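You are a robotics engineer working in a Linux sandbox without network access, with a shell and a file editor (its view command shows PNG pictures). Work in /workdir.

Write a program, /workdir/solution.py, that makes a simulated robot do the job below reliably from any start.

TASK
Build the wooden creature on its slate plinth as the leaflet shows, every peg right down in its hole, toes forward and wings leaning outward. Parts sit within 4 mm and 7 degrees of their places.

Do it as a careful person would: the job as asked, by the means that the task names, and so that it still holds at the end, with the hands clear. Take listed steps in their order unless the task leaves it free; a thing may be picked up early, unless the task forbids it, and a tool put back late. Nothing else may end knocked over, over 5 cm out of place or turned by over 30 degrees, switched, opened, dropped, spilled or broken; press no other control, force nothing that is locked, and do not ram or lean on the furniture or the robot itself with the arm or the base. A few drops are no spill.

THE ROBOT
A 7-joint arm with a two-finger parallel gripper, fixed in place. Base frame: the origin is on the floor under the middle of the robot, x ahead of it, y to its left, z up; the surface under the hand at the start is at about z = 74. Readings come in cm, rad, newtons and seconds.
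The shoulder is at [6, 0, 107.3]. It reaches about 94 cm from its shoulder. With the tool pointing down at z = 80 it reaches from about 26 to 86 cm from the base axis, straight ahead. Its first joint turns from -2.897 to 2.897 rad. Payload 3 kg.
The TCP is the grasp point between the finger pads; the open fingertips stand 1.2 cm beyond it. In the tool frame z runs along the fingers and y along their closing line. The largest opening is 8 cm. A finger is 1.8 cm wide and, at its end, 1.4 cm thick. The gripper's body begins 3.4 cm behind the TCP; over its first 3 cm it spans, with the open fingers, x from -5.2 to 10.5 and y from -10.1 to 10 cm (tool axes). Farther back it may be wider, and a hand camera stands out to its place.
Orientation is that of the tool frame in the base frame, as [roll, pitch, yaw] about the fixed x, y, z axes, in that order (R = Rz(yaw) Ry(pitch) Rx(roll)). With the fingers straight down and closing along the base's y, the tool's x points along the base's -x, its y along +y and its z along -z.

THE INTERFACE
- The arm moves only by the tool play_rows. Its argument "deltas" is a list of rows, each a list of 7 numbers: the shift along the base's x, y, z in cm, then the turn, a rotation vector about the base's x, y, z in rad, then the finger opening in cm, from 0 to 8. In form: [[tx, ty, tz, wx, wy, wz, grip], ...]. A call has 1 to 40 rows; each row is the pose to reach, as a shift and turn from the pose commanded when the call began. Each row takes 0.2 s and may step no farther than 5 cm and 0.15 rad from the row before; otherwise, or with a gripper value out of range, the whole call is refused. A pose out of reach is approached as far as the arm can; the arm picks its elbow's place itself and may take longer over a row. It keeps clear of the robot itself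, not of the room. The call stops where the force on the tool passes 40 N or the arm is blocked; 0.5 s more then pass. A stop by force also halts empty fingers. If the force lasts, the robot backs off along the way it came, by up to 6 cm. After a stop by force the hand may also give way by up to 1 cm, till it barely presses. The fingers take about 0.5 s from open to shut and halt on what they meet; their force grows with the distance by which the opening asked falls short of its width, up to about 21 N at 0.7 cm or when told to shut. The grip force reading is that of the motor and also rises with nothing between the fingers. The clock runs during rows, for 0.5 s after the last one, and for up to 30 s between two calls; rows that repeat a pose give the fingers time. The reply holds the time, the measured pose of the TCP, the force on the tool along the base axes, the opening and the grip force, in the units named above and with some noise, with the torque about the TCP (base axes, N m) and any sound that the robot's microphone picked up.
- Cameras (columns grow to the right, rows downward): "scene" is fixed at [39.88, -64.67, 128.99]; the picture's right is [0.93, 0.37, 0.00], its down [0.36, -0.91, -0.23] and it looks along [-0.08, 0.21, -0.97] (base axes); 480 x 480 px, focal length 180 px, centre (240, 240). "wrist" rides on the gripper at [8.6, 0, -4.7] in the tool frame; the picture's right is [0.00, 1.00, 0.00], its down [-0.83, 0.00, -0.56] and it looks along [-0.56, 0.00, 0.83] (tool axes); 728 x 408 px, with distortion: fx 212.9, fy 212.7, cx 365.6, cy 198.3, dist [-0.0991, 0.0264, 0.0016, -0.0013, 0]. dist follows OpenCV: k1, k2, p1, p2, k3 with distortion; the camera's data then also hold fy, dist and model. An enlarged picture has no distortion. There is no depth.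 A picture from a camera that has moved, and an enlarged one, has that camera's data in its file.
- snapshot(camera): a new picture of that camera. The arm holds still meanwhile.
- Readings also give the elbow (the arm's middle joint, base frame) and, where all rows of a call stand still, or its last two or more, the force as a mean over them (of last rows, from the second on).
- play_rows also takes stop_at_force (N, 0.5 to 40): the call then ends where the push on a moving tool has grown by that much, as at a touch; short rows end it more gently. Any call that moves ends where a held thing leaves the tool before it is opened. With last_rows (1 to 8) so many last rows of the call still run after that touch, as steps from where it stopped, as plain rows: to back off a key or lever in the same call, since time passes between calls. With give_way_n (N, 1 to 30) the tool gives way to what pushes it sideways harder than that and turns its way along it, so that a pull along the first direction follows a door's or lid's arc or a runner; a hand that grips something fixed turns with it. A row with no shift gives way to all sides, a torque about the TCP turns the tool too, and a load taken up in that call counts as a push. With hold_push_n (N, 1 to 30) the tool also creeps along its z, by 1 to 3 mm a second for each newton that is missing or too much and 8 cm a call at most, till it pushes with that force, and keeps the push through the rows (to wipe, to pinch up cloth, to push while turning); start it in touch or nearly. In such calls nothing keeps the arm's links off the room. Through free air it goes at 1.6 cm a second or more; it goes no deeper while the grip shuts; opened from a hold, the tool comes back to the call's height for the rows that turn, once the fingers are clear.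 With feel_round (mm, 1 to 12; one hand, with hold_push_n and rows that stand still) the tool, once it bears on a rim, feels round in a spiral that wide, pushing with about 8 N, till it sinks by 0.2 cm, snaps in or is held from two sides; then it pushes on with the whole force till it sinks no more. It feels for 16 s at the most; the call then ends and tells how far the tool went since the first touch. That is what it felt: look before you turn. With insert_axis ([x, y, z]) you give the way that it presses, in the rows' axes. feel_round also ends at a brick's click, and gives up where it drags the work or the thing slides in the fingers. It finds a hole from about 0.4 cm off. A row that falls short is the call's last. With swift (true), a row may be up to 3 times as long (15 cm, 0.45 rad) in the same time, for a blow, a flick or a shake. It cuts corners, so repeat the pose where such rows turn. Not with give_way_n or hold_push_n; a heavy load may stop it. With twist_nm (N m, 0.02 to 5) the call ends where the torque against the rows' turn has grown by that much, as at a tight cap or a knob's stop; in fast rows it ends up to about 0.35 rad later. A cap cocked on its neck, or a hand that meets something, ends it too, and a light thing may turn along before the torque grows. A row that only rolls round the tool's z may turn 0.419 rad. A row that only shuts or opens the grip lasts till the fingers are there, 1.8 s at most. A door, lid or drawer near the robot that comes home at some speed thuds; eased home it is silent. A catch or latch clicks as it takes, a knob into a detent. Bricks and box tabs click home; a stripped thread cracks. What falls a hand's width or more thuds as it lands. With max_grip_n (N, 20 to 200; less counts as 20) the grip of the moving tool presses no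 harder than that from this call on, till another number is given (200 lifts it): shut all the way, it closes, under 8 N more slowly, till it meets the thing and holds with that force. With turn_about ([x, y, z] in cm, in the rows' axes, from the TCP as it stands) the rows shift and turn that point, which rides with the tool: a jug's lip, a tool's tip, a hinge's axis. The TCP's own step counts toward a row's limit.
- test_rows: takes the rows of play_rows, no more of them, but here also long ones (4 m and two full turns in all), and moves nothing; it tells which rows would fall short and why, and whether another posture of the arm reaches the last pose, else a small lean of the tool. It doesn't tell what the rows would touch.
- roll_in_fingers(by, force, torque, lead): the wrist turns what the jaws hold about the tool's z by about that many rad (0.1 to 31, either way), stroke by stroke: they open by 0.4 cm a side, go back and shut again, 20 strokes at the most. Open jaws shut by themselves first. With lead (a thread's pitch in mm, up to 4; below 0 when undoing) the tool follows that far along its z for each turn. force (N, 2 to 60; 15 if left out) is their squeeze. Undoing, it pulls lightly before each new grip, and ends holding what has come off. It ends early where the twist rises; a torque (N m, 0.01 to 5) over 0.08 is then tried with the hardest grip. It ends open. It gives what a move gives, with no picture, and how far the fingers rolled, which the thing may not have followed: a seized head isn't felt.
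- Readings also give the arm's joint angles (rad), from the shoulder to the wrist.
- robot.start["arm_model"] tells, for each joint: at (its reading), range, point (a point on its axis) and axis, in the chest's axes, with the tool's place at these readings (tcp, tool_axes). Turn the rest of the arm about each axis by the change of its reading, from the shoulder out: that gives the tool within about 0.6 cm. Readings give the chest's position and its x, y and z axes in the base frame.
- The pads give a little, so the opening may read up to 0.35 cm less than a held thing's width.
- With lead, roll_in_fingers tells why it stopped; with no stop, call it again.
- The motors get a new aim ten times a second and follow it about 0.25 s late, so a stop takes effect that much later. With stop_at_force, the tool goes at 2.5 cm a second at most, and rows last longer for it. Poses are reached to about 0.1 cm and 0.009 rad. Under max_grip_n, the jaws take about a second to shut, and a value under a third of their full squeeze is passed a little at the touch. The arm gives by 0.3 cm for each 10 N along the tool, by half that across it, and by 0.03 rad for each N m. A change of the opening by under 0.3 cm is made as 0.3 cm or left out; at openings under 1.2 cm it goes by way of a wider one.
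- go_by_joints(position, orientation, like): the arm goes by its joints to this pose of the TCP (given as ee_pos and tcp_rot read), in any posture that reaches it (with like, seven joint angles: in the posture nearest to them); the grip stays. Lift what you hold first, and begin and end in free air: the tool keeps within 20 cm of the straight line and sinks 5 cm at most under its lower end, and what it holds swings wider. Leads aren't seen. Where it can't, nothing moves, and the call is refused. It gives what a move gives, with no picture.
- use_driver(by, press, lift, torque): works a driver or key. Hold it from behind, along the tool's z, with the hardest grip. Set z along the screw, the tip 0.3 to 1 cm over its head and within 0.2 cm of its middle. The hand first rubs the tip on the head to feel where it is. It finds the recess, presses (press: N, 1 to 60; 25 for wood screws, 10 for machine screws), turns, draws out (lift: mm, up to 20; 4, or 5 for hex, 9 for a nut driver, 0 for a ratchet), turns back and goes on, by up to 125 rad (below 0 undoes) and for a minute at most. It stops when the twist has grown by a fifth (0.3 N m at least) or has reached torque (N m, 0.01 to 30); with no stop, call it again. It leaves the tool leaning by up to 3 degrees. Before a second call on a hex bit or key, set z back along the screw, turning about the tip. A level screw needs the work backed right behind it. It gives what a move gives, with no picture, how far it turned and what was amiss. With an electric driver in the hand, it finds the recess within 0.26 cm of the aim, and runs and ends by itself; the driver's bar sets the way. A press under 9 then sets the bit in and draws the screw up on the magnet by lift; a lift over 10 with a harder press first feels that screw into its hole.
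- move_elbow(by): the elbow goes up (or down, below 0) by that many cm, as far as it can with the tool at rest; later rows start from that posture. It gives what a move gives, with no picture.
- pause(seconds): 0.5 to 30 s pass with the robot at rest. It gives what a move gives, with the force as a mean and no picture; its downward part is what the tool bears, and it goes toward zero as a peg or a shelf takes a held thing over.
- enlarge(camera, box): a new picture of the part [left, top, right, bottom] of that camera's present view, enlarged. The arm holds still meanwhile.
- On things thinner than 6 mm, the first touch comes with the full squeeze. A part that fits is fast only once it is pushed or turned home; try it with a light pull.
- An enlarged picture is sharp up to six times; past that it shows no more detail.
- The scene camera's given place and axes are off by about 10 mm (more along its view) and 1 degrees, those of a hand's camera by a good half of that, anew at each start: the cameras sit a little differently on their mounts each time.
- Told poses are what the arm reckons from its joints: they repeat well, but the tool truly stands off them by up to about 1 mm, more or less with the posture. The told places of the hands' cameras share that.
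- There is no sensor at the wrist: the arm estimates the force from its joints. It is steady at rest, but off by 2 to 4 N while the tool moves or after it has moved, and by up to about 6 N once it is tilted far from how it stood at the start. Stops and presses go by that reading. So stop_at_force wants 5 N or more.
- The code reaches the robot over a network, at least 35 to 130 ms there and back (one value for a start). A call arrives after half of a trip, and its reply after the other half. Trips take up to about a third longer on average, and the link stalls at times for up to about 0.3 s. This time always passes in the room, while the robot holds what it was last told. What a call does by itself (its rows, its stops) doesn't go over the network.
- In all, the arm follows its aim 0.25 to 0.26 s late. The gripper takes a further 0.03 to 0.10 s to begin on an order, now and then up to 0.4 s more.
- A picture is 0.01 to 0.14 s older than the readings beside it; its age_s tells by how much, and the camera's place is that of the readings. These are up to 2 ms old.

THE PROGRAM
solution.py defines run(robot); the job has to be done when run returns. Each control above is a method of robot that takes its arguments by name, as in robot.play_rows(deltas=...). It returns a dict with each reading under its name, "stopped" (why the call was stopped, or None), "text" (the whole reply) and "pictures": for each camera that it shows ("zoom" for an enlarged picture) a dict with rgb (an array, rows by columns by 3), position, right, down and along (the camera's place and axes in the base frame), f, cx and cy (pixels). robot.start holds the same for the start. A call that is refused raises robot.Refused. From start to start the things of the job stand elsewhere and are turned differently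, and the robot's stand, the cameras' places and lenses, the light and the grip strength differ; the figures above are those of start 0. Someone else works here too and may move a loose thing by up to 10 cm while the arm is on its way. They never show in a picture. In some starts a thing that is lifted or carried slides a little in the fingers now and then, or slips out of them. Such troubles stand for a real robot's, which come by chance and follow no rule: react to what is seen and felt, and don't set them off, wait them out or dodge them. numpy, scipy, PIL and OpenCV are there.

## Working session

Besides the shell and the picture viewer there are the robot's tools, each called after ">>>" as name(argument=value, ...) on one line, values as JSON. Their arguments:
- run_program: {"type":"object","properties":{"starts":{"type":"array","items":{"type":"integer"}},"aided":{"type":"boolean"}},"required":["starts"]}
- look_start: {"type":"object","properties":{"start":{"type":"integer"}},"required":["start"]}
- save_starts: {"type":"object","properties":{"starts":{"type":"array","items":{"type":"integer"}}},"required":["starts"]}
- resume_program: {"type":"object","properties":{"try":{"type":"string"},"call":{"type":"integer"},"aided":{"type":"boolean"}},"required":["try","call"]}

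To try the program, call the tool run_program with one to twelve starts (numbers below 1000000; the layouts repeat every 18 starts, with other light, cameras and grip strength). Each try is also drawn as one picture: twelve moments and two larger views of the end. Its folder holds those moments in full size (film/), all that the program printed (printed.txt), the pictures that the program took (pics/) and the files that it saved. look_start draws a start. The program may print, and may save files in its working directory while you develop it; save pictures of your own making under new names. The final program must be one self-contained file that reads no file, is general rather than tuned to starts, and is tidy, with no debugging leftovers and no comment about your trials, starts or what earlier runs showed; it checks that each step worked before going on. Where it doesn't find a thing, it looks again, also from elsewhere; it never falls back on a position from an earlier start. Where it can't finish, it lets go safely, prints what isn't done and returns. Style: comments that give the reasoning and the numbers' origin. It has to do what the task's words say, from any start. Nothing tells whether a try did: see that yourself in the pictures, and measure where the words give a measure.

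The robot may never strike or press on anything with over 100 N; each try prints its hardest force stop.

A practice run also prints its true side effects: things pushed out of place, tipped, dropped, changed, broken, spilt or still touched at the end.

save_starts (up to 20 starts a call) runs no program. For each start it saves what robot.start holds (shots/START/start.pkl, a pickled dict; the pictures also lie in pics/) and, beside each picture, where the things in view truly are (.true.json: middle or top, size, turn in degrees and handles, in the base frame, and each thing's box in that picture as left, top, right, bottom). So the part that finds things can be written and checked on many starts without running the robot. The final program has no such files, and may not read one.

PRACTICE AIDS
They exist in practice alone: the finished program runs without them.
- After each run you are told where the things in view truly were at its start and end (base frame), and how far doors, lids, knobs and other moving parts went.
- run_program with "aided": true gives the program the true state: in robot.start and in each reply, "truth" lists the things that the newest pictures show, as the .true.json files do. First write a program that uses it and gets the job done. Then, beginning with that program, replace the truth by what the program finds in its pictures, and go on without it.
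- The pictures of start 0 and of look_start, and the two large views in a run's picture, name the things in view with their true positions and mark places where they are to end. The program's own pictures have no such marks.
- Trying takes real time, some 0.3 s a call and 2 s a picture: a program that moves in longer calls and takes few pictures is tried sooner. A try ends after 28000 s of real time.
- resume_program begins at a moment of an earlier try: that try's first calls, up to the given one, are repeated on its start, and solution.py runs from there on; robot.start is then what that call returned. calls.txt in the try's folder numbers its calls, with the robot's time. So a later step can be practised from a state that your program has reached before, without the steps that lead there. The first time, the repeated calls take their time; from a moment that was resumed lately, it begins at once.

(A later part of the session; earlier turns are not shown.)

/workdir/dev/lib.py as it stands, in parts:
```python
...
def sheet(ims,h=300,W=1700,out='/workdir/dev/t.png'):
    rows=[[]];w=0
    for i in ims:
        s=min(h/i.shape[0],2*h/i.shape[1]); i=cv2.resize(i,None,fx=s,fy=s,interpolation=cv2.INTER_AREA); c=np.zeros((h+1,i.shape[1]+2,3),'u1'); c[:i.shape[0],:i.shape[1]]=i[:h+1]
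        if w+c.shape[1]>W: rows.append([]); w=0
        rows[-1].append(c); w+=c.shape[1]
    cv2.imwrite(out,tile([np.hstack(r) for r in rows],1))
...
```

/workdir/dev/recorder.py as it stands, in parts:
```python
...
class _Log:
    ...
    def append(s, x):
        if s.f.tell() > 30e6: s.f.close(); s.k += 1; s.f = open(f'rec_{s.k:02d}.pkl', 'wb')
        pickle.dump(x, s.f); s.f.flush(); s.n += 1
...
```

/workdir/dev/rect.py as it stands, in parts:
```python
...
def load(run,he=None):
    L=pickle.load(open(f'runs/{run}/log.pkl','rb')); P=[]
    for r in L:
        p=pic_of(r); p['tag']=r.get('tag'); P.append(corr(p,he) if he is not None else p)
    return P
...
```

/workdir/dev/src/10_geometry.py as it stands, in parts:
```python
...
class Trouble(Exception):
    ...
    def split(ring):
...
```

View /workdir/runs/052_start403/film.png

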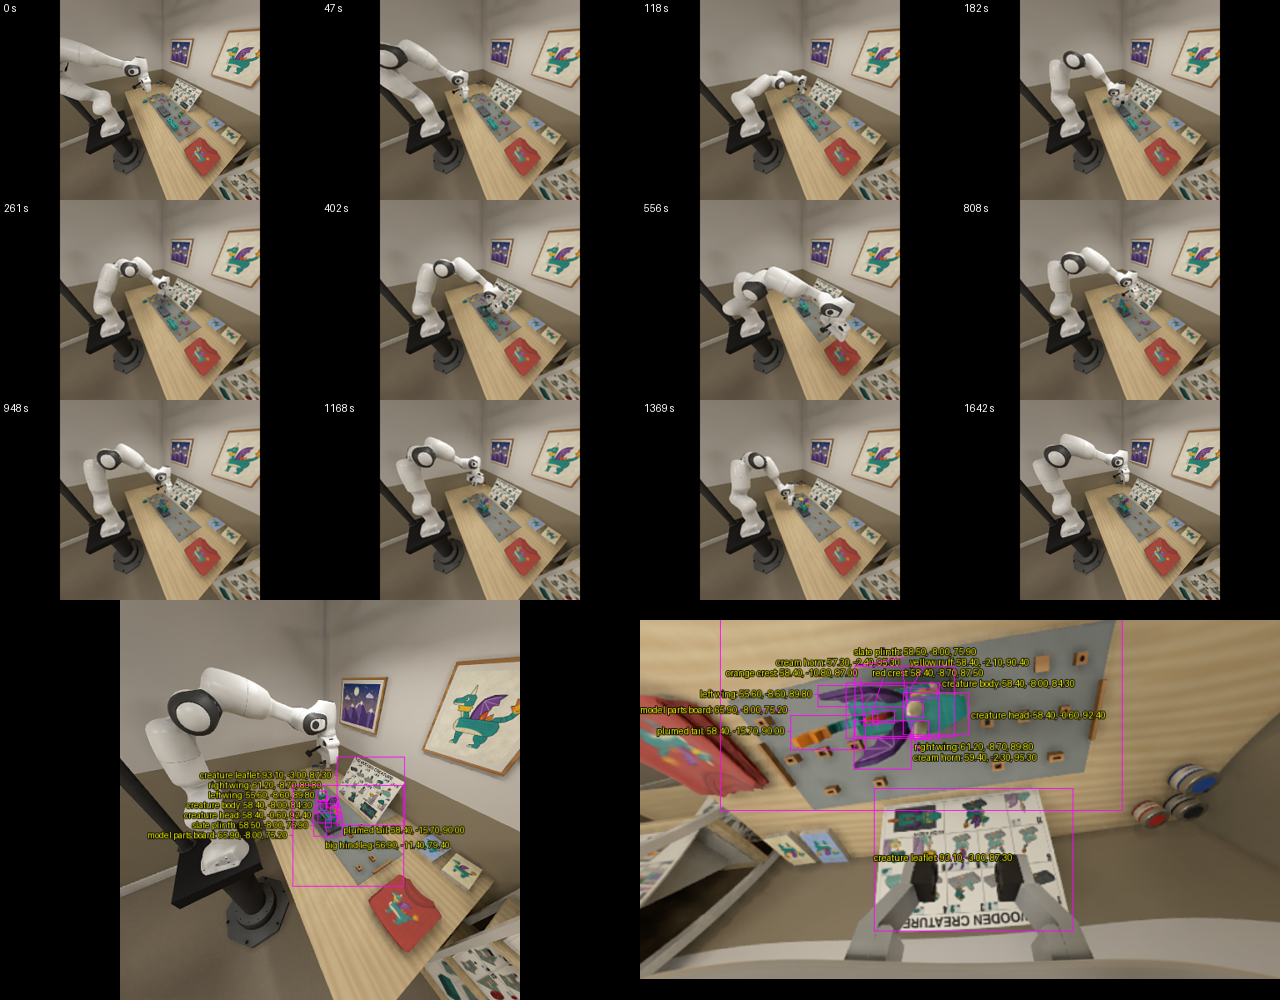

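>>> run_program(starts=[406,407,408,409,410,411])

```text
start 406: the program ran to its end; ended at 1266 s after 1019 calls; force stops 0; side effects: none; picture: runs/053_start406/film.png
truly, at the start (base frame, cm): slim front leg middle [73.8, -9.1, 75.3], turned 34.0 degrees; slim front leg middle [71.4, 13.5, 75.3], turned 78.0 degrees; big hind leg middle [67.8, -12.9, 78.0], turned -145.0 degrees; big hind leg middle [69.5, -21.6, 78.0], turned 83.0 degrees; creature body middle [56.0, -28.5, 77.1], turned -90.0 degrees; creature neck middle [64.4, 29.3, 78.1], turned -90.0 degrees; plumed tail middle [75.0, -23.8, 79.7], turned -90.0 degrees; red crest middle [65.0, -40.1, 77.1], turned -90.0 degrees; orange crest middle [56.0, -40.5, 76.6], turned -90.0 degrees; left wing middle [77.1, -33.2, 76.1], turned 97.0 degrees; right wing middle [79.5, 20.9, 74.9], turned -6.0 degrees; yellow ruff middle [56.0, 17.5, 75.9], turned -90.0 degrees; creature head middle [50.1, 6.8, 76.1], turned -69.0 degrees; cream horn middle [59.6, 25.0, 75.3], turned -69.0 degrees; cream horn middle [66.1, 10.7, 75.3], turned -87.0 degrees; slate plinth middle [58.5, -8.0, 75.9], turned -90.0 degrees
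truly, at the end (base frame, cm): creature body middle [58.5, -8.0, 84.3], turned -90.0 degrees; creature neck middle [58.5, -3.0, 88.5], turned -90.0 degrees; plumed tail middle [58.5, -15.7, 90.0], turned -90.0 degrees; red crest middle [58.5, -8.7, 87.5], turned -90.0 degrees; orange crest middle [58.5, -10.8, 87.0], turned -90.0 degrees; left wing middle [55.7, -8.7, 89.8], turned -90.0 degrees; right wing middle [61.3, -8.6, 89.8], turned -90.0 degrees; yellow ruff middle [58.5, -2.1, 90.4], turned -91.0 degrees; creature head middle [58.5, -0.6, 92.5], turned -90.0 degrees; cream horn middle [59.6, -2.4, 95.3], turned -46.0 degrees; cream horn middle [57.5, -2.4, 95.3], turned 37.0 degrees; slate plinth middle [58.5, -8.0, 75.9], turned -90.0 degrees; model parts board middle [66.0, -8.0, 75.2], turned -90.0 degrees; creature leaflet middle [93.2, -1.7, 87.3], turned -90.0 degrees
The creature is built.

start 407: the program ran to its end; ended at 1363 s after 1033 calls; force stops 0; side effects: none; picture: runs/053_start407/film.png
truly, at the start (base frame, cm): slim front leg middle [71.4, -3.9, 75.3], turned -171.0 degrees; slim front leg middle [68.7, 36.7, 74.7], turned -100.0 degrees; big hind leg middle [69.7, 2.1, 78.0], turned -124.0 degrees; big hind leg middle [77.8, 0.5, 78.0], turned 45.0 degrees; creature body middle [56.0, -23.5, 77.1], turned -90.0 degrees; creature neck middle [72.6, 16.1, 75.8], turned -18.0 degrees; plumed tail middle [75.0, -18.8, 79.7], turned -90.0 degrees; red crest middle [65.0, -35.1, 77.1], turned -90.0 degrees; orange crest middle [56.0, -35.5, 76.6], turned -90.0 degrees; left wing middle [72.1, -30.1, 76.1], turned -107.0 degrees; right wing middle [77.5, 25.3, 75.1], turned 150.0 degrees; yellow ruff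 middle [56.0, 22.5, 75.9], turned -90.0 degrees; creature head middle [49.7, 35.4, 76.1], turned -82.0 degrees; cream horn middle [59.1, 28.0, 75.3], turned 141.0 degrees; cream horn middle [70.9, 26.9, 75.3], turned -134.0 degrees; slate plinth middle [58.5, -3.0, 75.9], turned -90.0 degrees
truly, at the end (base frame, cm): slim front leg middle [57.0, 1.1, 79.4], turned -90.0 degrees; big hind leg middle [57.0, -6.4, 79.4], turned -90.0 degrees; creature body middle [58.5, -3.0, 84.3], turned -90.0 degrees; plumed tail middle [58.5, -10.7, 90.0], turned -90.0 degrees; red crest middle [58.5, -3.7, 87.5], turned -89.0 degrees; orange crest middle [58.5, -5.8, 87.0], turned -90.0 degrees; left wing middle [55.7, -3.7, 89.8], turned -90.0 degrees; right wing middle [61.3, -3.6, 89.8], turned -90.0 degrees; yellow ruff middle [58.5, 3.0, 90.4], turned -90.0 degrees; creature head middle [58.5, 4.5, 92.4], turned -90.0 degrees; cream horn middle [59.5, 2.7, 95.3], turned -53.0 degrees; cream horn middle [57.4, 2.8, 95.3], turned 22.0 degrees; slate plinth middle [58.5, -3.0, 75.9], turned -90.0 degrees; model parts board middle [66.0, -3.0, 75.2], turned -90.0 degrees; creature leaflet middle [93.5, 2.0, 87.3], turned -90.0 degrees
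Setback: the left wing slipped out of the fingers
The creature is built.

start 408: the program ran to its end; ended at 1408 s after 1042 calls; force stops 0; side effects: none; picture: runs/053_start408/film.png
truly, at the start (base frame, cm): slim front leg middle [69.9, -20.3, 75.3], turned 20.0 degrees; slim front leg middle [75.8, 21.1, 75.3], turned 65.0 degrees; big hind leg middle [78.8, 1.6, 78.0], turned -37.0 degrees; big hind leg middle [67.4, -2.8, 78.0], turned -18.0 degrees; creature body middle [56.0, -23.5, 77.1], turned -90.0 degrees; creature neck middle [69.4, 30.3, 75.8], turned 175.0 degrees; plumed tail middle [75.0, -18.8, 79.7], turned -90.0 degrees; red crest middle [65.0, -35.1, 77.1], turned -90.0 degrees; orange crest middle [56.0, -35.5, 76.6], turned -90.0 degrees; left wing middle [70.9, -32.3, 74.9], turned 22.0 degrees; right wing middle [79.7, 34.5, 75.3], turned -129.0 degrees; yellow ruff middle [56.0, 22.5, 75.9], turned -90.0 degrees; creature head middle [59.3, 15.4, 76.3], turned -12.0 degrees; cream horn middle [34.6, 13.2, 74.7], turned 126.0 degrees; cream horn middle [80.7, 23.9, 75.3], turned -103.0 degrees; slate plinth middle [58.5, -3.0, 75.9], turned -90.0 degrees
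truly, at the end (base frame, cm): slim front leg middle [57.0, 1.1, 79.4], turned -90.0 degrees; big hind leg middle [57.0, -6.4, 79.4], turned -90.0 degrees; big hind leg middle [60.0, -6.4, 79.4], turned -90.0 degrees; creature body middle [58.5, -3.0, 84.3], turned -90.0 degrees; plumed tail middle [58.5, -10.7, 90.0], turned -90.0 degrees; red crest middle [58.5, -3.7, 87.5], turned -90.0 degrees; orange crest middle [58.5, -5.8, 87.0], turned -90.0 degrees; left wing middle [55.7, -3.6, 89.8], turned -90.0 degrees; right wing middle [61.3, -3.7, 89.8], turned -90.0 degrees; yellow ruff middle [58.5, 3.0, 90.4], turned -90.0 degrees; creature head middle [58.5, 4.5, 92.4], turned -90.0 degrees; cream horn middle [57.5, 2.8, 95.3], turned 10.0 degrees; cream horn middle [59.6, 2.7, 95.3], turned -49.0 degrees; slate plinth middle [58.5, -3.0, 75.9], turned -90.0 degrees; model parts board middle [66.0, -3.0, 75.2], turned -90.0 degrees; creature leaflet middle [93.5, 2.0, 87.3], turned -90.0 degrees
Setback: the right wing slipped out of the fingers
The creature is built.

start 409: the program ran to its end; ended at 1133 s after 863 calls; force stops 0; side effects: none; picture: runs/053_start409/film.png
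truly, at the start (base frame, cm): slim front leg middle [68.7, 8.6, 75.3], turned -111.0 degrees; slim front leg middle [67.0, 21.8, 75.3], turned -28.0 degrees; big hind leg middle [67.1, -6.5, 78.0], turned 63.0 degrees; big hind leg middle [73.3, -2.8, 78.0], turned -144.0 degrees; creature body middle [56.0, -18.5, 77.1], turned -90.0 degrees; creature neck middle [79.7, 18.1, 75.8], turned -135.0 degrees; plumed tail middle [75.0, -13.8, 79.7], turned -90.0 degrees; red crest middle [65.0, -30.1, 77.1], turned -90.0 degrees; left wing middle [71.3, -24.5, 75.7], turned -170.0 degrees; right wing middle [78.9, 28.0, 75.1], turned -80.0 degrees; yellow ruff middle [56.0, 27.5, 75.9], turned -90.0 degrees; creature head middle [47.6, 34.4, 75.7], turned -176.0 degrees; cream horn middle [56.1, 39.7, 75.3], turned 91.0 degrees; cream horn middle [78.1, 38.2, 75.3], turned -58.0 degrees; slate plinth middle [58.5, 2.0, 75.9], turned -90.0 degrees
truly, at the end (base frame, cm): slim front leg middle [57.0, 6.1, 79.4], turned -90.0 degrees; big hind leg middle [57.0, -1.4, 79.4], turned -89.0 degrees; creature body middle [58.5, 2.0, 84.3], turned -90.0 degrees; plumed tail middle [58.5, -5.7, 90.0], turned -90.0 degrees; red crest middle [58.5, 1.3, 87.5], turned -90.0 degrees; orange crest middle [58.5, -0.9, 87.0], turned -90.0 degrees; left wing middle [55.7, 1.3, 89.8], turned -90.0 degrees; right wing middle [61.3, 1.4, 89.8], turned -90.0 degrees; yellow ruff middle [58.5, 8.0, 90.4], turned -90.0 degrees; creature head middle [58.5, 9.5, 92.4], turned -90.0 degrees; cream horn middle [57.5, 7.8, 95.3], turned -114.0 degrees; cream horn middle [59.6, 7.7, 95.3], turned -9.0 degrees; slate plinth middle [58.5, 2.0, 75.9], turned -90.0 degrees; model parts board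 middle [66.0, 2.0, 75.2], turned -90.0 degrees; creature leaflet middle [93.5, 7.0, 87.3], turned -90.0 degrees
Setback: the arm can't change its posture
The creature is built.

start 410: the program ran to its end; ended at 1419 s after 1090 calls; force stops 0; side effects: none; picture: runs/053_start410/film.png
truly, at the start (base frame, cm): slim front leg middle [79.8, -2.8, 75.3], turned -100.0 degrees; slim front leg middle [66.8, 24.1, 75.3], turned -100.0 degrees; big hind leg middle [74.0, 6.1, 78.0], turned -166.0 degrees; big hind leg middle [72.9, -0.5, 78.0], turned -54.0 degrees; creature body middle [56.0, -13.5, 77.1], turned -90.0 degrees; creature neck middle [61.7, 27.7, 75.8], turned 89.0 degrees; plumed tail middle [75.0, -8.8, 79.7], turned -90.0 degrees; red crest middle [65.0, -25.1, 77.1], turned -90.0 degrees; left wing middle [66.7, -10.1, 75.8], turned 28.0 degrees; right wing middle [80.4, 28.3, 75.3], turned 173.0 degrees; yellow ruff middle [56.0, 32.5, 75.9], turned -90.0 degrees; creature head middle [54.1, 22.0, 76.3], turned -114.0 degrees; cream horn middle [51.9, 45.8, 75.0], turned -5.0 degrees; cream horn middle [79.7, 36.0, 75.3], turned 2.0 degrees; folded red t-shirt middle [60.0, -46.4, 77.1], turned -89.0 degrees; folded red t-shirt middle [61.0, -46.0, 75.0], turned -91.0 degrees
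truly, at the end (base frame, cm): creature body middle [58.5, 7.0, 84.3], turned -90.0 degrees; creature neck middle [58.5, 12.1, 88.5], turned -90.0 degrees; plumed tail middle [58.5, -0.7, 90.0], turned -90.0 degrees; red crest middle [58.5, 6.3, 87.5], turned -90.0 degrees; orange crest middle [58.5, 4.2, 87.0], turned -90.0 degrees; left wing middle [55.7, 6.3, 89.8], turned -90.0 degrees; right wing middle [61.3, 6.4, 89.8], turned -90.0 degrees; yellow ruff middle [58.5, 13.0, 90.4], turned -90.0 degrees; creature head middle [58.5, 14.5, 92.4], turned -90.0 degrees; cream horn middle [59.6, 12.8, 95.3], turned -140.0 degrees; cream horn middle [57.5, 12.8, 95.3], turned 8.0 degrees; slate plinth middle [58.5, 7.0, 75.9], turned -90.0 degrees; model parts board middle [66.0, 7.0, 75.2], turned -90.0 degrees; creature leaflet middle [93.5, 12.0, 87.3], turned -90.0 degrees
Setback: the arm was stopped on its way (stopped in row 11: the held thing left the tool; the commanded pose is now the measured one)
Setback: the red crest did not come up freely
Setback: the fingers met something on their way to the neck
The creature is built.

start 411: the program ran to its end; ended at 1408 s after 1148 calls; force stops 0; side effects: none; picture: runs/053_start411/film.png
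truly, at the start (base frame, cm): slim front leg middle [71.5, 0.1, 75.3], turned -130.0 degrees; slim front leg middle [61.2, 15.9, 75.3], turned 156.0 degrees; big hind leg middle [67.7, -18.7, 78.0], turned 86.0 degrees; big hind leg middle [68.3, -10.5, 78.0], turned -11.0 degrees; creature body middle [56.0, -23.5, 77.1], turned -90.0 degrees; creature neck middle [72.7, 15.7, 75.8], turned 150.0 degrees; plumed tail middle [75.0, -18.8, 79.7], turned -90.0 degrees; red crest middle [65.0, -35.1, 77.1], turned -90.0 degrees; orange crest middle [56.0, -35.5, 76.6], turned -90.0 degrees; left wing middle [81.5, -28.0, 74.6], turned -134.0 degrees; right wing middle [62.3, 26.1, 75.1], turned -13.0 degrees; yellow ruff middle [56.0, 22.5, 75.9], turned -90.0 degrees; creature head middle [45.4, 12.0, 75.7], turned -136.0 degrees; cream horn middle [55.3, 16.1, 75.3], turned 165.0 degrees; cream horn middle [80.8, 33.1, 75.3], turned 152.0 degrees; slate plinth middle [58.5, -3.0, 75.9], turned -90.0 degrees
truly, at the end (base frame, cm): slim front leg middle [56.8, 1.2, 79.4], turned -90.0 degrees; big hind leg middle [59.8, -6.4, 79.4], turned -90.0 degrees; big hind leg middle [56.8, -6.4, 79.4], turned -90.0 degrees; creature body middle [58.3, -3.0, 84.3], turned -90.0 degrees; plumed tail middle [58.3, -10.7, 90.0], turned -90.0 degrees; red crest middle [58.3, -3.8, 87.5], turned -90.0 degrees; orange crest middle [58.3, -5.8, 87.0], turned -90.0 degrees; left wing middle [55.4, -3.7, 89.8], turned -90.0 degrees; right wing middle [61.1, -3.7, 89.8], turned -90.0 degrees; yellow ruff middle [58.2, 2.9, 90.4], turned -90.0 degrees; creature head middle [58.2, 4.4, 92.4], turned -90.0 degrees; cream horn middle [57.2, 2.7, 95.3], turned 135.0 degrees; cream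 horn middle [59.3, 2.7, 95.3], turned -49.0 degrees; slate plinth middle [58.3, -3.0, 75.9], turned -90.0 degrees; model parts board middle [65.8, -3.0, 75.2], turned -90.0 degrees; creature leaflet middle [93.1, 3.1, 87.3], turned -90.0 degrees
Setback: the red crest did not come up freely
Setback: the red crest did not come up freely
Setback: the orange crest did not come up freely
Setback: the left wing slipped out of the fingers
The creature is built.
```

```bash
cd /workdir; python - <<'EOF'
import glob,json,re
def walk(x):
    if isinstance(x,dict):
        yield x
        for v in x.values(): yield from walk(v)
    elif isinstance(x,list):
        for v in x: yield from walk(v)
for d in sorted(glob.glob('shots/*'),key=lambda s:int(s.split('/')[1])):
    k=int(d.split('/')[1])
    if k%18 not in (7,10,15,11): continue
    out=set()
    for f in glob.glob(d+'/**/*.true.json',recursive=True):
        for t in walk(json.load(open(f))):
            n=t.get('name','')
            if isinstance(n,str) and ('leaflet' in n or 'plinth' in n): out.add((n,str(t.get('middle') or t.get('centre'))))
    print(k,k%18,sorted(out))
EOF
```

```text
7 7 []
10 10 [('slate plinth', '[58.5, -8.0, 75.9]')]
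11 11 [('slate plinth', '[58.5, -3.0, 75.9]')]
15 15 [('slate plinth', '[58.5, -3.0, 75.9]')]
25 7 [('slate plinth', '[58.5, -8.0, 75.9]')]
28 10 [('slate plinth', '[58.5, -8.0, 75.9]')]
29 11 [('slate plinth', '[58.5, -3.0, 75.9]')]
33 15 [('slate plinth', '[58.5, -3.0, 75.9]')]
1001 11 [('slate plinth', '[58.5, -3.0, 75.9]')]
```

>>> run_program(starts=[412,413,414,415,416,417])

```text
start 412: the program ran to its end; ended at 1326 s after 1039 calls; force stops 0; side effects: none; picture: runs/054_start412/film.png
truly, at the start (base frame, cm): slim front leg middle [44.9, -58.6, 75.3], turned 120.0 degrees; slim front leg middle [69.0, -45.1, 75.3], turned -110.0 degrees; big hind leg middle [54.0, -49.4, 78.0], turned -125.0 degrees; big hind leg middle [41.8, -50.5, 78.0], turned 45.0 degrees; creature body middle [22.9, -56.3, 77.1], turned -135.0 degrees; creature neck middle [77.7, -35.0, 75.8], turned 21.0 degrees; plumed tail middle [39.7, -66.4, 79.7], turned -135.0 degrees; red crest middle [21.1, -70.8, 77.1], turned -135.0 degrees; orange crest middle [14.4, -64.7, 76.6], turned -135.0 degrees; left wing middle [28.6, -73.0, 76.0], turned -139.0 degrees; right wing middle [76.0, -23.2, 75.6], turned -29.0 degrees; yellow ruff middle [55.5, -23.7, 75.9], turned -135.0 degrees; creature head middle [37.3, -13.5, 75.7], turned 22.0 degrees; cream horn middle [64.5, -16.4, 75.3], turned 161.0 degrees; cream horn middle [77.6, -29.7, 75.3], turned 37.0 degrees; slate plinth middle [39.2, -43.5, 75.9], turned -135.0 degrees
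truly, at the end (base frame, cm): creature body middle [39.2, -43.6, 84.3], turned -135.0 degrees; creature neck middle [42.8, -40.0, 88.5], turned -135.0 degrees; plumed tail middle [33.8, -49.0, 90.0], turned -135.0 degrees; red crest middle [38.7, -44.1, 87.5], turned -135.0 degrees; orange crest middle [37.2, -45.6, 87.0], turned -135.0 degrees; left wing middle [36.7, -42.1, 89.8], turned -135.0 degrees; right wing middle [40.7, -46.0, 89.8], turned -135.0 degrees; yellow ruff middle [43.4, -39.3, 90.4], turned -135.0 degrees; creature head middle [44.5, -38.2, 92.4], turned -135.0 degrees; cream horn middle [44.0, -40.2, 95.3], turned 169.0 degrees; cream horn middle [42.6, -38.7, 95.3], turned -8.0 degrees; slate plinth middle [39.2, -43.5, 75.9], turned -135.0 degrees; model parts board middle [44.5, -48.8, 75.2], turned -135.0 degrees
Setback: the arm finds no way in
The creature is built.

start 413: the program ran to its end; ended at 1355 s after 1092 calls; force stops 0; side effects: none; picture: runs/054_start413/film.png
truly, at the start (base frame, cm): slim front leg middle [75.1, 0.4, 75.3], turned 85.0 degrees; slim front leg middle [70.3, 36.1, 75.3], turned -86.0 degrees; big hind leg middle [69.3, -3.0, 78.0], turned 49.0 degrees; big hind leg middle [71.5, 10.2, 78.0], turned -10.0 degrees; creature body middle [56.0, -13.6, 77.1], turned -90.0 degrees; creature neck middle [70.4, 40.9, 75.8], turned -69.0 degrees; plumed tail middle [75.0, -8.8, 79.7], turned -90.0 degrees; red crest middle [65.0, -25.1, 77.1], turned -90.0 degrees; orange crest middle [56.0, -25.6, 76.6], turned -90.0 degrees; left wing middle [72.6, -15.5, 74.9], turned -34.0 degrees; right wing middle [81.5, 44.8, 75.2], turned -61.0 degrees; yellow ruff middle [56.0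, 32.5, 75.9], turned -90.0 degrees; creature head middle [38.8, 32.5, 75.7], turned -122.0 degrees; cream horn middle [49.3, 21.2, 74.7], turned -78.0 degrees
truly, at the end (base frame, cm): big hind leg middle [57.0, 3.6, 79.4], turned -90.0 degrees; creature body middle [58.5, 7.0, 84.3], turned -90.0 degrees; creature neck middle [58.5, 11.9, 88.5], turned -90.0 degrees; plumed tail middle [58.5, -0.7, 90.0], turned -90.0 degrees; red crest middle [58.5, 6.2, 87.5], turned -90.0 degrees; orange crest middle [58.5, 4.1, 87.0], turned -90.0 degrees; left wing middle [55.7, 6.3, 89.8], turned -90.0 degrees; right wing middle [61.3, 6.3, 89.8], turned -90.0 degrees; yellow ruff middle [58.6, 12.8, 90.4], turned -90.0 degrees; creature head middle [58.6, 14.3, 92.4], turned -90.0 degrees; cream horn middle [57.5, 12.5, 95.3], turned -33.0 degrees; cream horn middle [59.6, 12.5, 95.3], turned -20.0 degrees; slate plinth middle [58.5, 7.0, 75.9], turned -90.0 degrees; model parts board middle [66.0, 7.0, 75.2], turned -90.0 degrees; creature leaflet middle [93.5, 12.0, 87.3], turned -90.0 degrees
Setback: the red crest did not come up freely
Setback: the neck is not where it was
Setback: the left wing did not come up freely
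The creature is built.

start 414: the program ran to its end; ended at 1446 s after 1101 calls; force stops 0; side effects: none; picture: runs/054_start414/film.png
truly, at the start (base frame, cm): slim front leg middle [61.7, -46.9, 75.3], turned 62.0 degrees; slim front leg middle [72.5, -28.6, 75.3], turned -36.0 degrees; big hind leg middle [44.8, -51.7, 78.0], turned -11.0 degrees; big hind leg middle [53.5, -51.5, 78.0], turned -81.0 degrees; creature body middle [26.5, -52.7, 77.1], turned -135.0 degrees; creature neck middle [73.5, -20.5, 75.8], turned 63.0 degrees; plumed tail middle [43.2, -62.8, 79.7], turned -135.0 degrees; red crest middle [24.7, -67.2, 77.1], turned -135.0 degrees; orange crest middle [18.0, -61.2, 76.6], turned -135.0 degrees; left wing middle [28.5, -69.9, 74.9], turned 63.0 degrees; right wing middle [82.0, -24.4, 75.1], turned 143.0 degrees; yellow ruff middle [59.0, -20.2, 75.9], turned -135.0 degrees; creature head middle [35.6, -12.4, 75.7], turned -110.0 degrees; cream horn middle [41.0, -25.5, 74.7], turned -20.0 degrees; cream horn middle [64.1, -33.2, 75.3], turned -168.0 degrees; slate plinth middle [42.8, -40.0, 75.9], turned -135.0 degrees
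truly, at the end (base frame, cm): creature body middle [42.8, -40.0, 84.3], turned -135.0 degrees; creature neck middle [46.3, -36.4, 88.5], turned -135.0 degrees; plumed tail middle [37.3, -45.4, 90.0], turned -135.0 degrees; red crest middle [42.2, -40.5, 87.5], turned -135.0 degrees; orange crest middle [40.8, -42.0, 87.0], turned -135.0 degrees; left wing middle [40.2, -38.5, 89.8], turned -135.0 degrees; right wing middle [44.3, -42.4, 89.8], turned -135.0 degrees; yellow ruff middle [46.9, -35.7, 90.4], turned -135.0 degrees; creature head middle [48.0, -34.7, 92.4], turned -135.0 degrees; cream horn middle [46.1, -35.2, 95.3], turned -55.0 degrees; cream horn middle [47.6, -36.6, 95.3], turned -80.0 degrees; slate plinth middle [42.8, -40.0, 75.9], turned -135.0 degrees; model parts board middle [48.1, -45.3, 75.2], turned -135.0 degrees
Setback: the arm was stopped on its way (stopped in row 5: the held thing left the tool; the commanded pose is now the measured one)
Setback: the arm was stopped on its way (stopped in row 3: the held thing left the tool; the commanded pose is now the measured one)
The creature is built.

start 415: the program ran to its end; ended at 1926 s after 1274 calls; force stops 0; side effects: none; picture: runs/054_start415/film.png
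truly, at the start (base frame, cm): slim front leg middle [70.0, 7.7, 75.3], turned 116.0 degrees; slim front leg middle [82.7, 42.1, 75.0], turned -170.0 degrees; big hind leg middle [65.8, 18.2, 78.0], turned 94.0 degrees; big hind leg middle [79.8, -5.1, 78.0], turned -34.0 degrees; creature body middle [56.0, -8.6, 77.1], turned -90.0 degrees; creature neck middle [68.6, 37.1, 75.8], turned 179.0 degrees; plumed tail middle [75.0, -3.8, 79.7], turned -90.0 degrees; red crest middle [65.0, -20.1, 77.1], turned -90.0 degrees; left wing middle [70.1, -16.0, 74.9], turned 0.0 degrees; right wing middle [71.7, 50.9, 75.0], turned -135.0 degrees; yellow ruff middle [56.0, 37.5, 75.9], turned -90.0 degrees; creature head middle [55.5, 50.8, 76.1], turned -138.0 degrees; cream horn middle [45.2, 26.7, 74.7], turned 67.0 degrees; cream horn middle [79.4, 48.4, 75.3], turned 46.0 degrees; folded red t-shirt middle [60.0, -41.5, 77.1], turned -89.0 degrees; folded red t-shirt middle [61.0, -41.1, 75.0], turned -91.0 degrees
truly, at the end (base frame, cm): slim front leg middle [57.0, 16.1, 79.4], turned -90.0 degrees; big hind leg middle [57.0, 8.5, 79.4], turned -90.0 degrees; creature body middle [58.5, 11.9, 84.3], turned -90.0 degrees; creature neck middle [58.5, 16.9, 88.5], turned -90.0 degrees; plumed tail middle [58.5, 4.2, 90.0], turned -90.0 degrees; red crest middle [58.5, 11.2, 87.5], turned -90.0 degrees; orange crest middle [58.5, 9.1, 87.0], turned -90.0 degrees; left wing middle [55.7, 11.3, 89.8], turned -90.0 degrees; right wing middle [61.3, 11.2, 89.8], turned -90.0 degrees; yellow ruff middle [58.5, 17.9, 90.4], turned -91.0 degrees; creature head middle [58.5, 19.3, 92.4], turned -91.0 degrees; cream horn middle [57.5, 17.6, 95.3], turned 13.0 degrees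; cream horn middle [59.6, 17.6, 95.3], turned -139.0 degrees; slate plinth middle [58.5, 12.0, 75.9], turned -90.0 degrees; model parts board middle [66.0, 12.0, 75.2], turned -90.0 degrees; creature leaflet middle [93.5, 17.0, 87.3], turned -90.0 degrees
Setback: the right wing slipped out of the fingers
Setback: the front leg slipped out of the fingers
Setback: the red crest did not come up freely
The creature is built.

start 416: the program did not end by itself; ended at 21390 s after 12861 calls; force stops 0; side effects: none; picture: runs/054_start416/film.png
truly, at the start (base frame, cm): slim front leg middle [65.4, 10.1, 75.3], turned 0.0 degrees; slim front leg middle [66.0, 37.8, 75.3], turned -135.0 degrees; big hind leg middle [68.2, 1.3, 78.0], turned -100.0 degrees; big hind leg middle [71.9, -3.9, 78.0], turned 75.0 degrees; creature body middle [56.0, -8.5, 77.1], turned -90.0 degrees; creature neck middle [73.8, 46.4, 75.8], turned -49.0 degrees; plumed tail middle [75.0, -3.8, 79.7], turned -90.0 degrees; red crest middle [65.0, -20.1, 77.1], turned -90.0 degrees; orange crest middle [56.0, -20.5, 76.6], turned -90.0 degrees; left wing middle [79.9, -12.1, 74.6], turned -168.0 degrees; right wing middle [77.7, 36.7, 75.1], turned 130.0 degrees; yellow ruff middle [56.0, 37.5, 75.9], turned -90.0 degrees; creature head middle [60.5, 26.8, 76.3], turned -78.0 degrees; cream horn middle [50.4, 38.2, 75.1], turned 103.0 degrees; cream horn middle [67.4, 30.6, 75.3], turned -41.0 degrees; folded red t-shirt middle [60.0, -41.4, 77.1], turned -89.0 degrees
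truly, at the end (base frame, cm): slim front leg middle [60.0, 16.2, 79.4], turned -90.0 degrees; slim front leg middle [57.0, 16.2, 79.4], turned -90.0 degrees; big hind leg middle [57.0, 8.6, 79.4], turned -90.0 degrees; big hind leg middle [60.0, 8.6, 79.4], turned -90.0 degrees; creature body middle [29.3, 53.4, 78.9], turned 97.0 degrees; creature neck middle [73.8, 46.4, 75.8], turned -49.0 degrees; orange crest middle [27.5, 30.5, 74.3], turned 119.0 degrees; left wing middle [79.9, -12.1, 74.6], turned -168.0 degrees; right wing middle [77.7, 36.7, 75.1], turned 130.0 degrees; yellow ruff middle [56.0, 37.5, 75.9], turned -90.0 degrees; creature head middle [60.5, 26.8, 76.3], turned -78.0 degrees; cream horn middle [50.2, 38.4, 75.0], turned 102.0 degrees; cream horn middle [67.5, 30.6, 75.3], turned -41.0 degrees; folded red t-shirt middle [60.0, -41.4, 77.1], turned -89.0 degrees; folded red t-shirt middle [61.0, -41.0, 75.0], turned -91.0 degrees; cream postcard pack middle [95.7, -45.0, 75.1], turned -86.0 degrees
Setback: the arm was stopped on its way (stopped in row 6: the held thing left the tool; the commanded pose is now the measured one)
Setback: the tail does not go into its hole
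Setback: the tail is not to be found
Setback: the red crest is not where it was
Setback: the body is not where it was
Setback: the body is not to be found
Setback: the body is not to be found
Setback: the body is not to be found

start 417: the program ran to its end; ended at 1237 s after 994 calls; force stops 0; side effects: none; picture: runs/054_start417/film.png
truly, at the start (base frame, cm): slim front leg middle [67.7, -4.1, 75.3], turned 49.0 degrees; slim front leg middle [70.9, 30.9, 75.3], turned 29.0 degrees; big hind leg middle [74.8, 9.9, 78.0], turned -25.0 degrees; big hind leg middle [80.1, -15.8, 78.0], turned -43.0 degrees; creature body middle [56.0, -13.6, 77.1], turned -90.0 degrees; creature neck middle [70.7, 23.5, 75.8], turned -2.0 degrees; plumed tail middle [75.0, -8.8, 79.7], turned -90.0 degrees; red crest middle [65.0, -25.1, 77.1], turned -90.0 degrees; orange crest middle [56.0, -25.6, 76.6], turned -90.0 degrees; left wing middle [76.0, -2.6, 74.9], turned -138.0 degrees; right wing middle [64.1, 34.8, 75.7], turned 0.0 degrees; yellow ruff middle [56.0, 32.5, 75.9], turned -90.0 degrees; creature head middle [44.1, 33.5, 75.7], turned -77.0 degrees; cream horn middle [60.8, 27.7, 75.3], turned -61.0 degrees; slate plinth middle [58.5, 7.0, 75.9], turned -90.0 degrees; model parts board middle [66.0, 7.0, 75.2], turned -90.0 degrees
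truly, at the end (base frame, cm): big hind leg middle [57.0, 3.6, 79.4], turned -90.0 degrees; creature body middle [58.5, 7.0, 84.3], turned -90.0 degrees; creature neck middle [58.5, 12.0, 88.5], turned -90.0 degrees; plumed tail middle [58.5, -0.7, 90.0], turned -90.0 degrees; red crest middle [58.5, 6.3, 87.5], turned -90.0 degrees; orange crest middle [58.5, 4.2, 87.0], turned -90.0 degrees; left wing middle [55.7, 6.3, 89.8], turned -90.0 degrees; right wing middle [61.3, 6.4, 89.8], turned -90.0 degrees; yellow ruff middle [58.5, 12.9, 90.4], turned -90.0 degrees; creature head middle [58.5, 14.3, 92.4], turned -90.0 degrees; cream horn middle [59.6, 12.6, 95.3], turned -22.0 degrees; cream horn middle [57.5, 12.6, 95.3], turned 157.0 degrees; slate plinth middle [58.5, 7.0, 75.9], turned -90.0 degrees; model parts board middle [66.0, 7.0, 75.2], turned -90.0 degrees; creature leaflet middle [93.5, 12.0, 87.3], turned -90.0 degrees
The creature is built.
```

```bash
cd /workdir; cat runs/054_start416/printed.txt | cut -c1-150; ls runs/054_start416/pics | wc -l; ls runs/054_start416/pics | head -4; ls runs/054_start416/pics | tail -2; head -3 runs/054_start416/calls.txt; grep -n -i "left the tool" runs/054_start416/calls.txt | head; awk '{print $3}' runs/054_start416/calls.txt | sort | uniq -c
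```

```text
Setback: the arm was stopped on its way (stopped in row 6: the held thing left the tool; the commanded pose is now the measured one)
Setback: the tail does not go into its hole
Setback: the tail is not to be found
Setback: the red crest is not where it was
Setback: the body is not where it was
Setback: the body is not to be found
Setback: the body is not to be found
Setback: the body is not to be found
6720
000_scene.json
000_scene.png
000_wrist.json
000_wrist.png
9998_zoom.json
9998_zoom.png
1 1.1 s test_rows
2 4.5 s play_rows
3 5.3 s move_elbow
  12861 s
```

View /workdir/runs/054_start416/film.png

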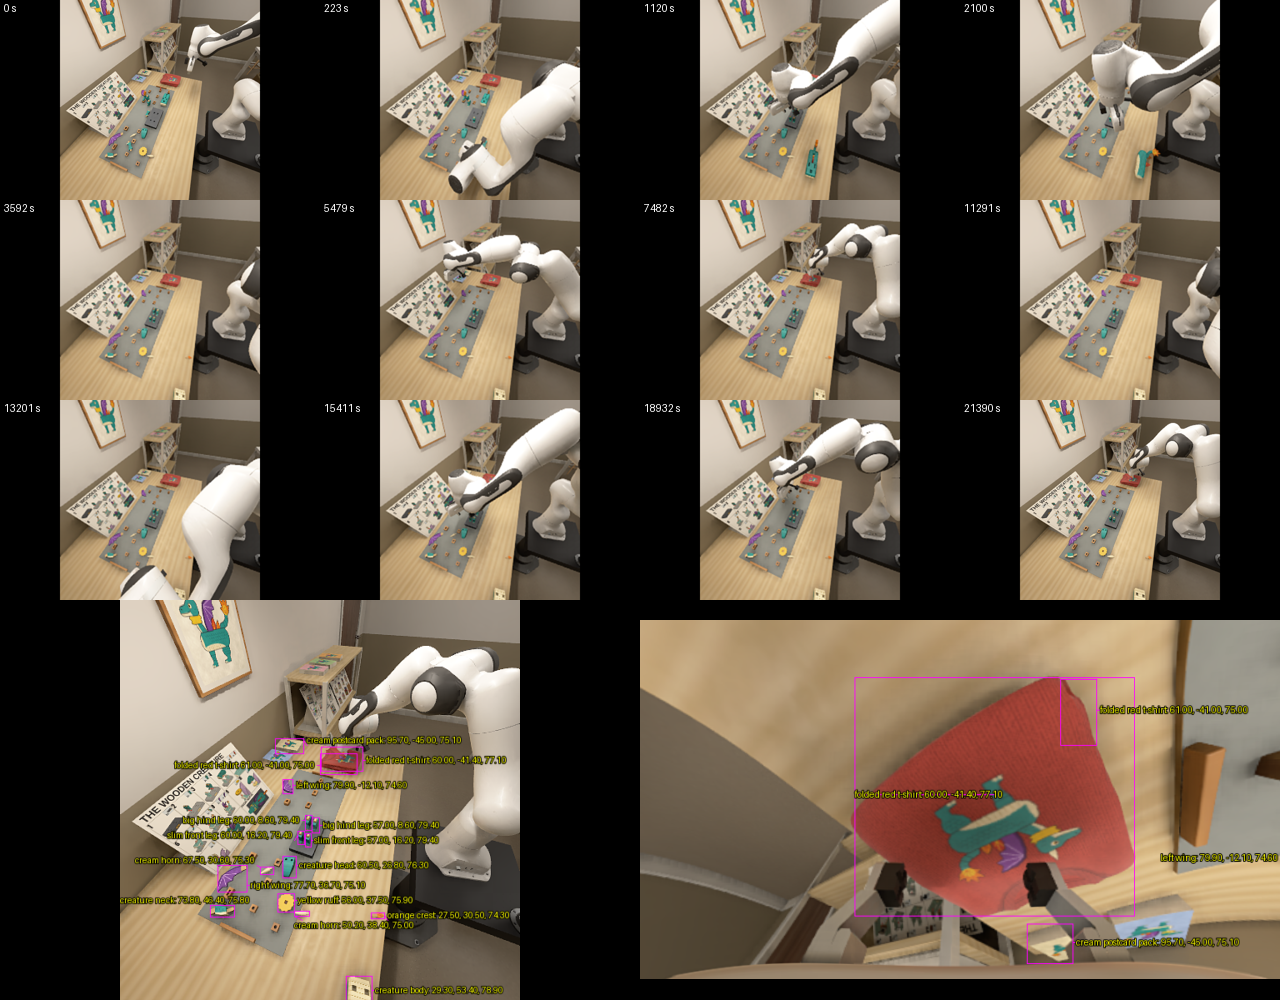

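```bash
cd /workdir/dev && export OMP_NUM_THREADS=1; sed -n 470,480p ../runs/054_start416/calls.txt | cut -c1-120; python - <<'EOF'
from lib import *
import os
d='/workdir/runs/054_start416'
fs=sorted((int(os.path.basename(f).split('_')[0]),f) for f in glob.glob(d+'/pics/*_zoom.png'))
T={int(l.split()[0]):float(l.split()[1]) for l in open(d+'/calls.txt')}
sel=[(k,f) for k,f in fs if 560<T.get(k,0)<900]
print(len(sel)); ims=[]
for k,f in sel:
    im=cv2.imread(f); cv2.putText(im,f"{k} {T[k]:.0f}s",(5,50),0,1.8,(0,255,255),4); ims.append(im)
sheet(ims,h=130,W=1900)
EOF
```

```text
470 598.5 s test_rows
471 600.5 s play_rows
472 600.6 s enlarge
473 600.7 s test_rows
474 603.1 s play_rows
475 604.0 s move_elbow
476 604.1 s enlarge
477 604.4 s test_rows
478 606.6 s play_rows
479 607.5 s move_elbow
480 607.6 s enlarge
38
```

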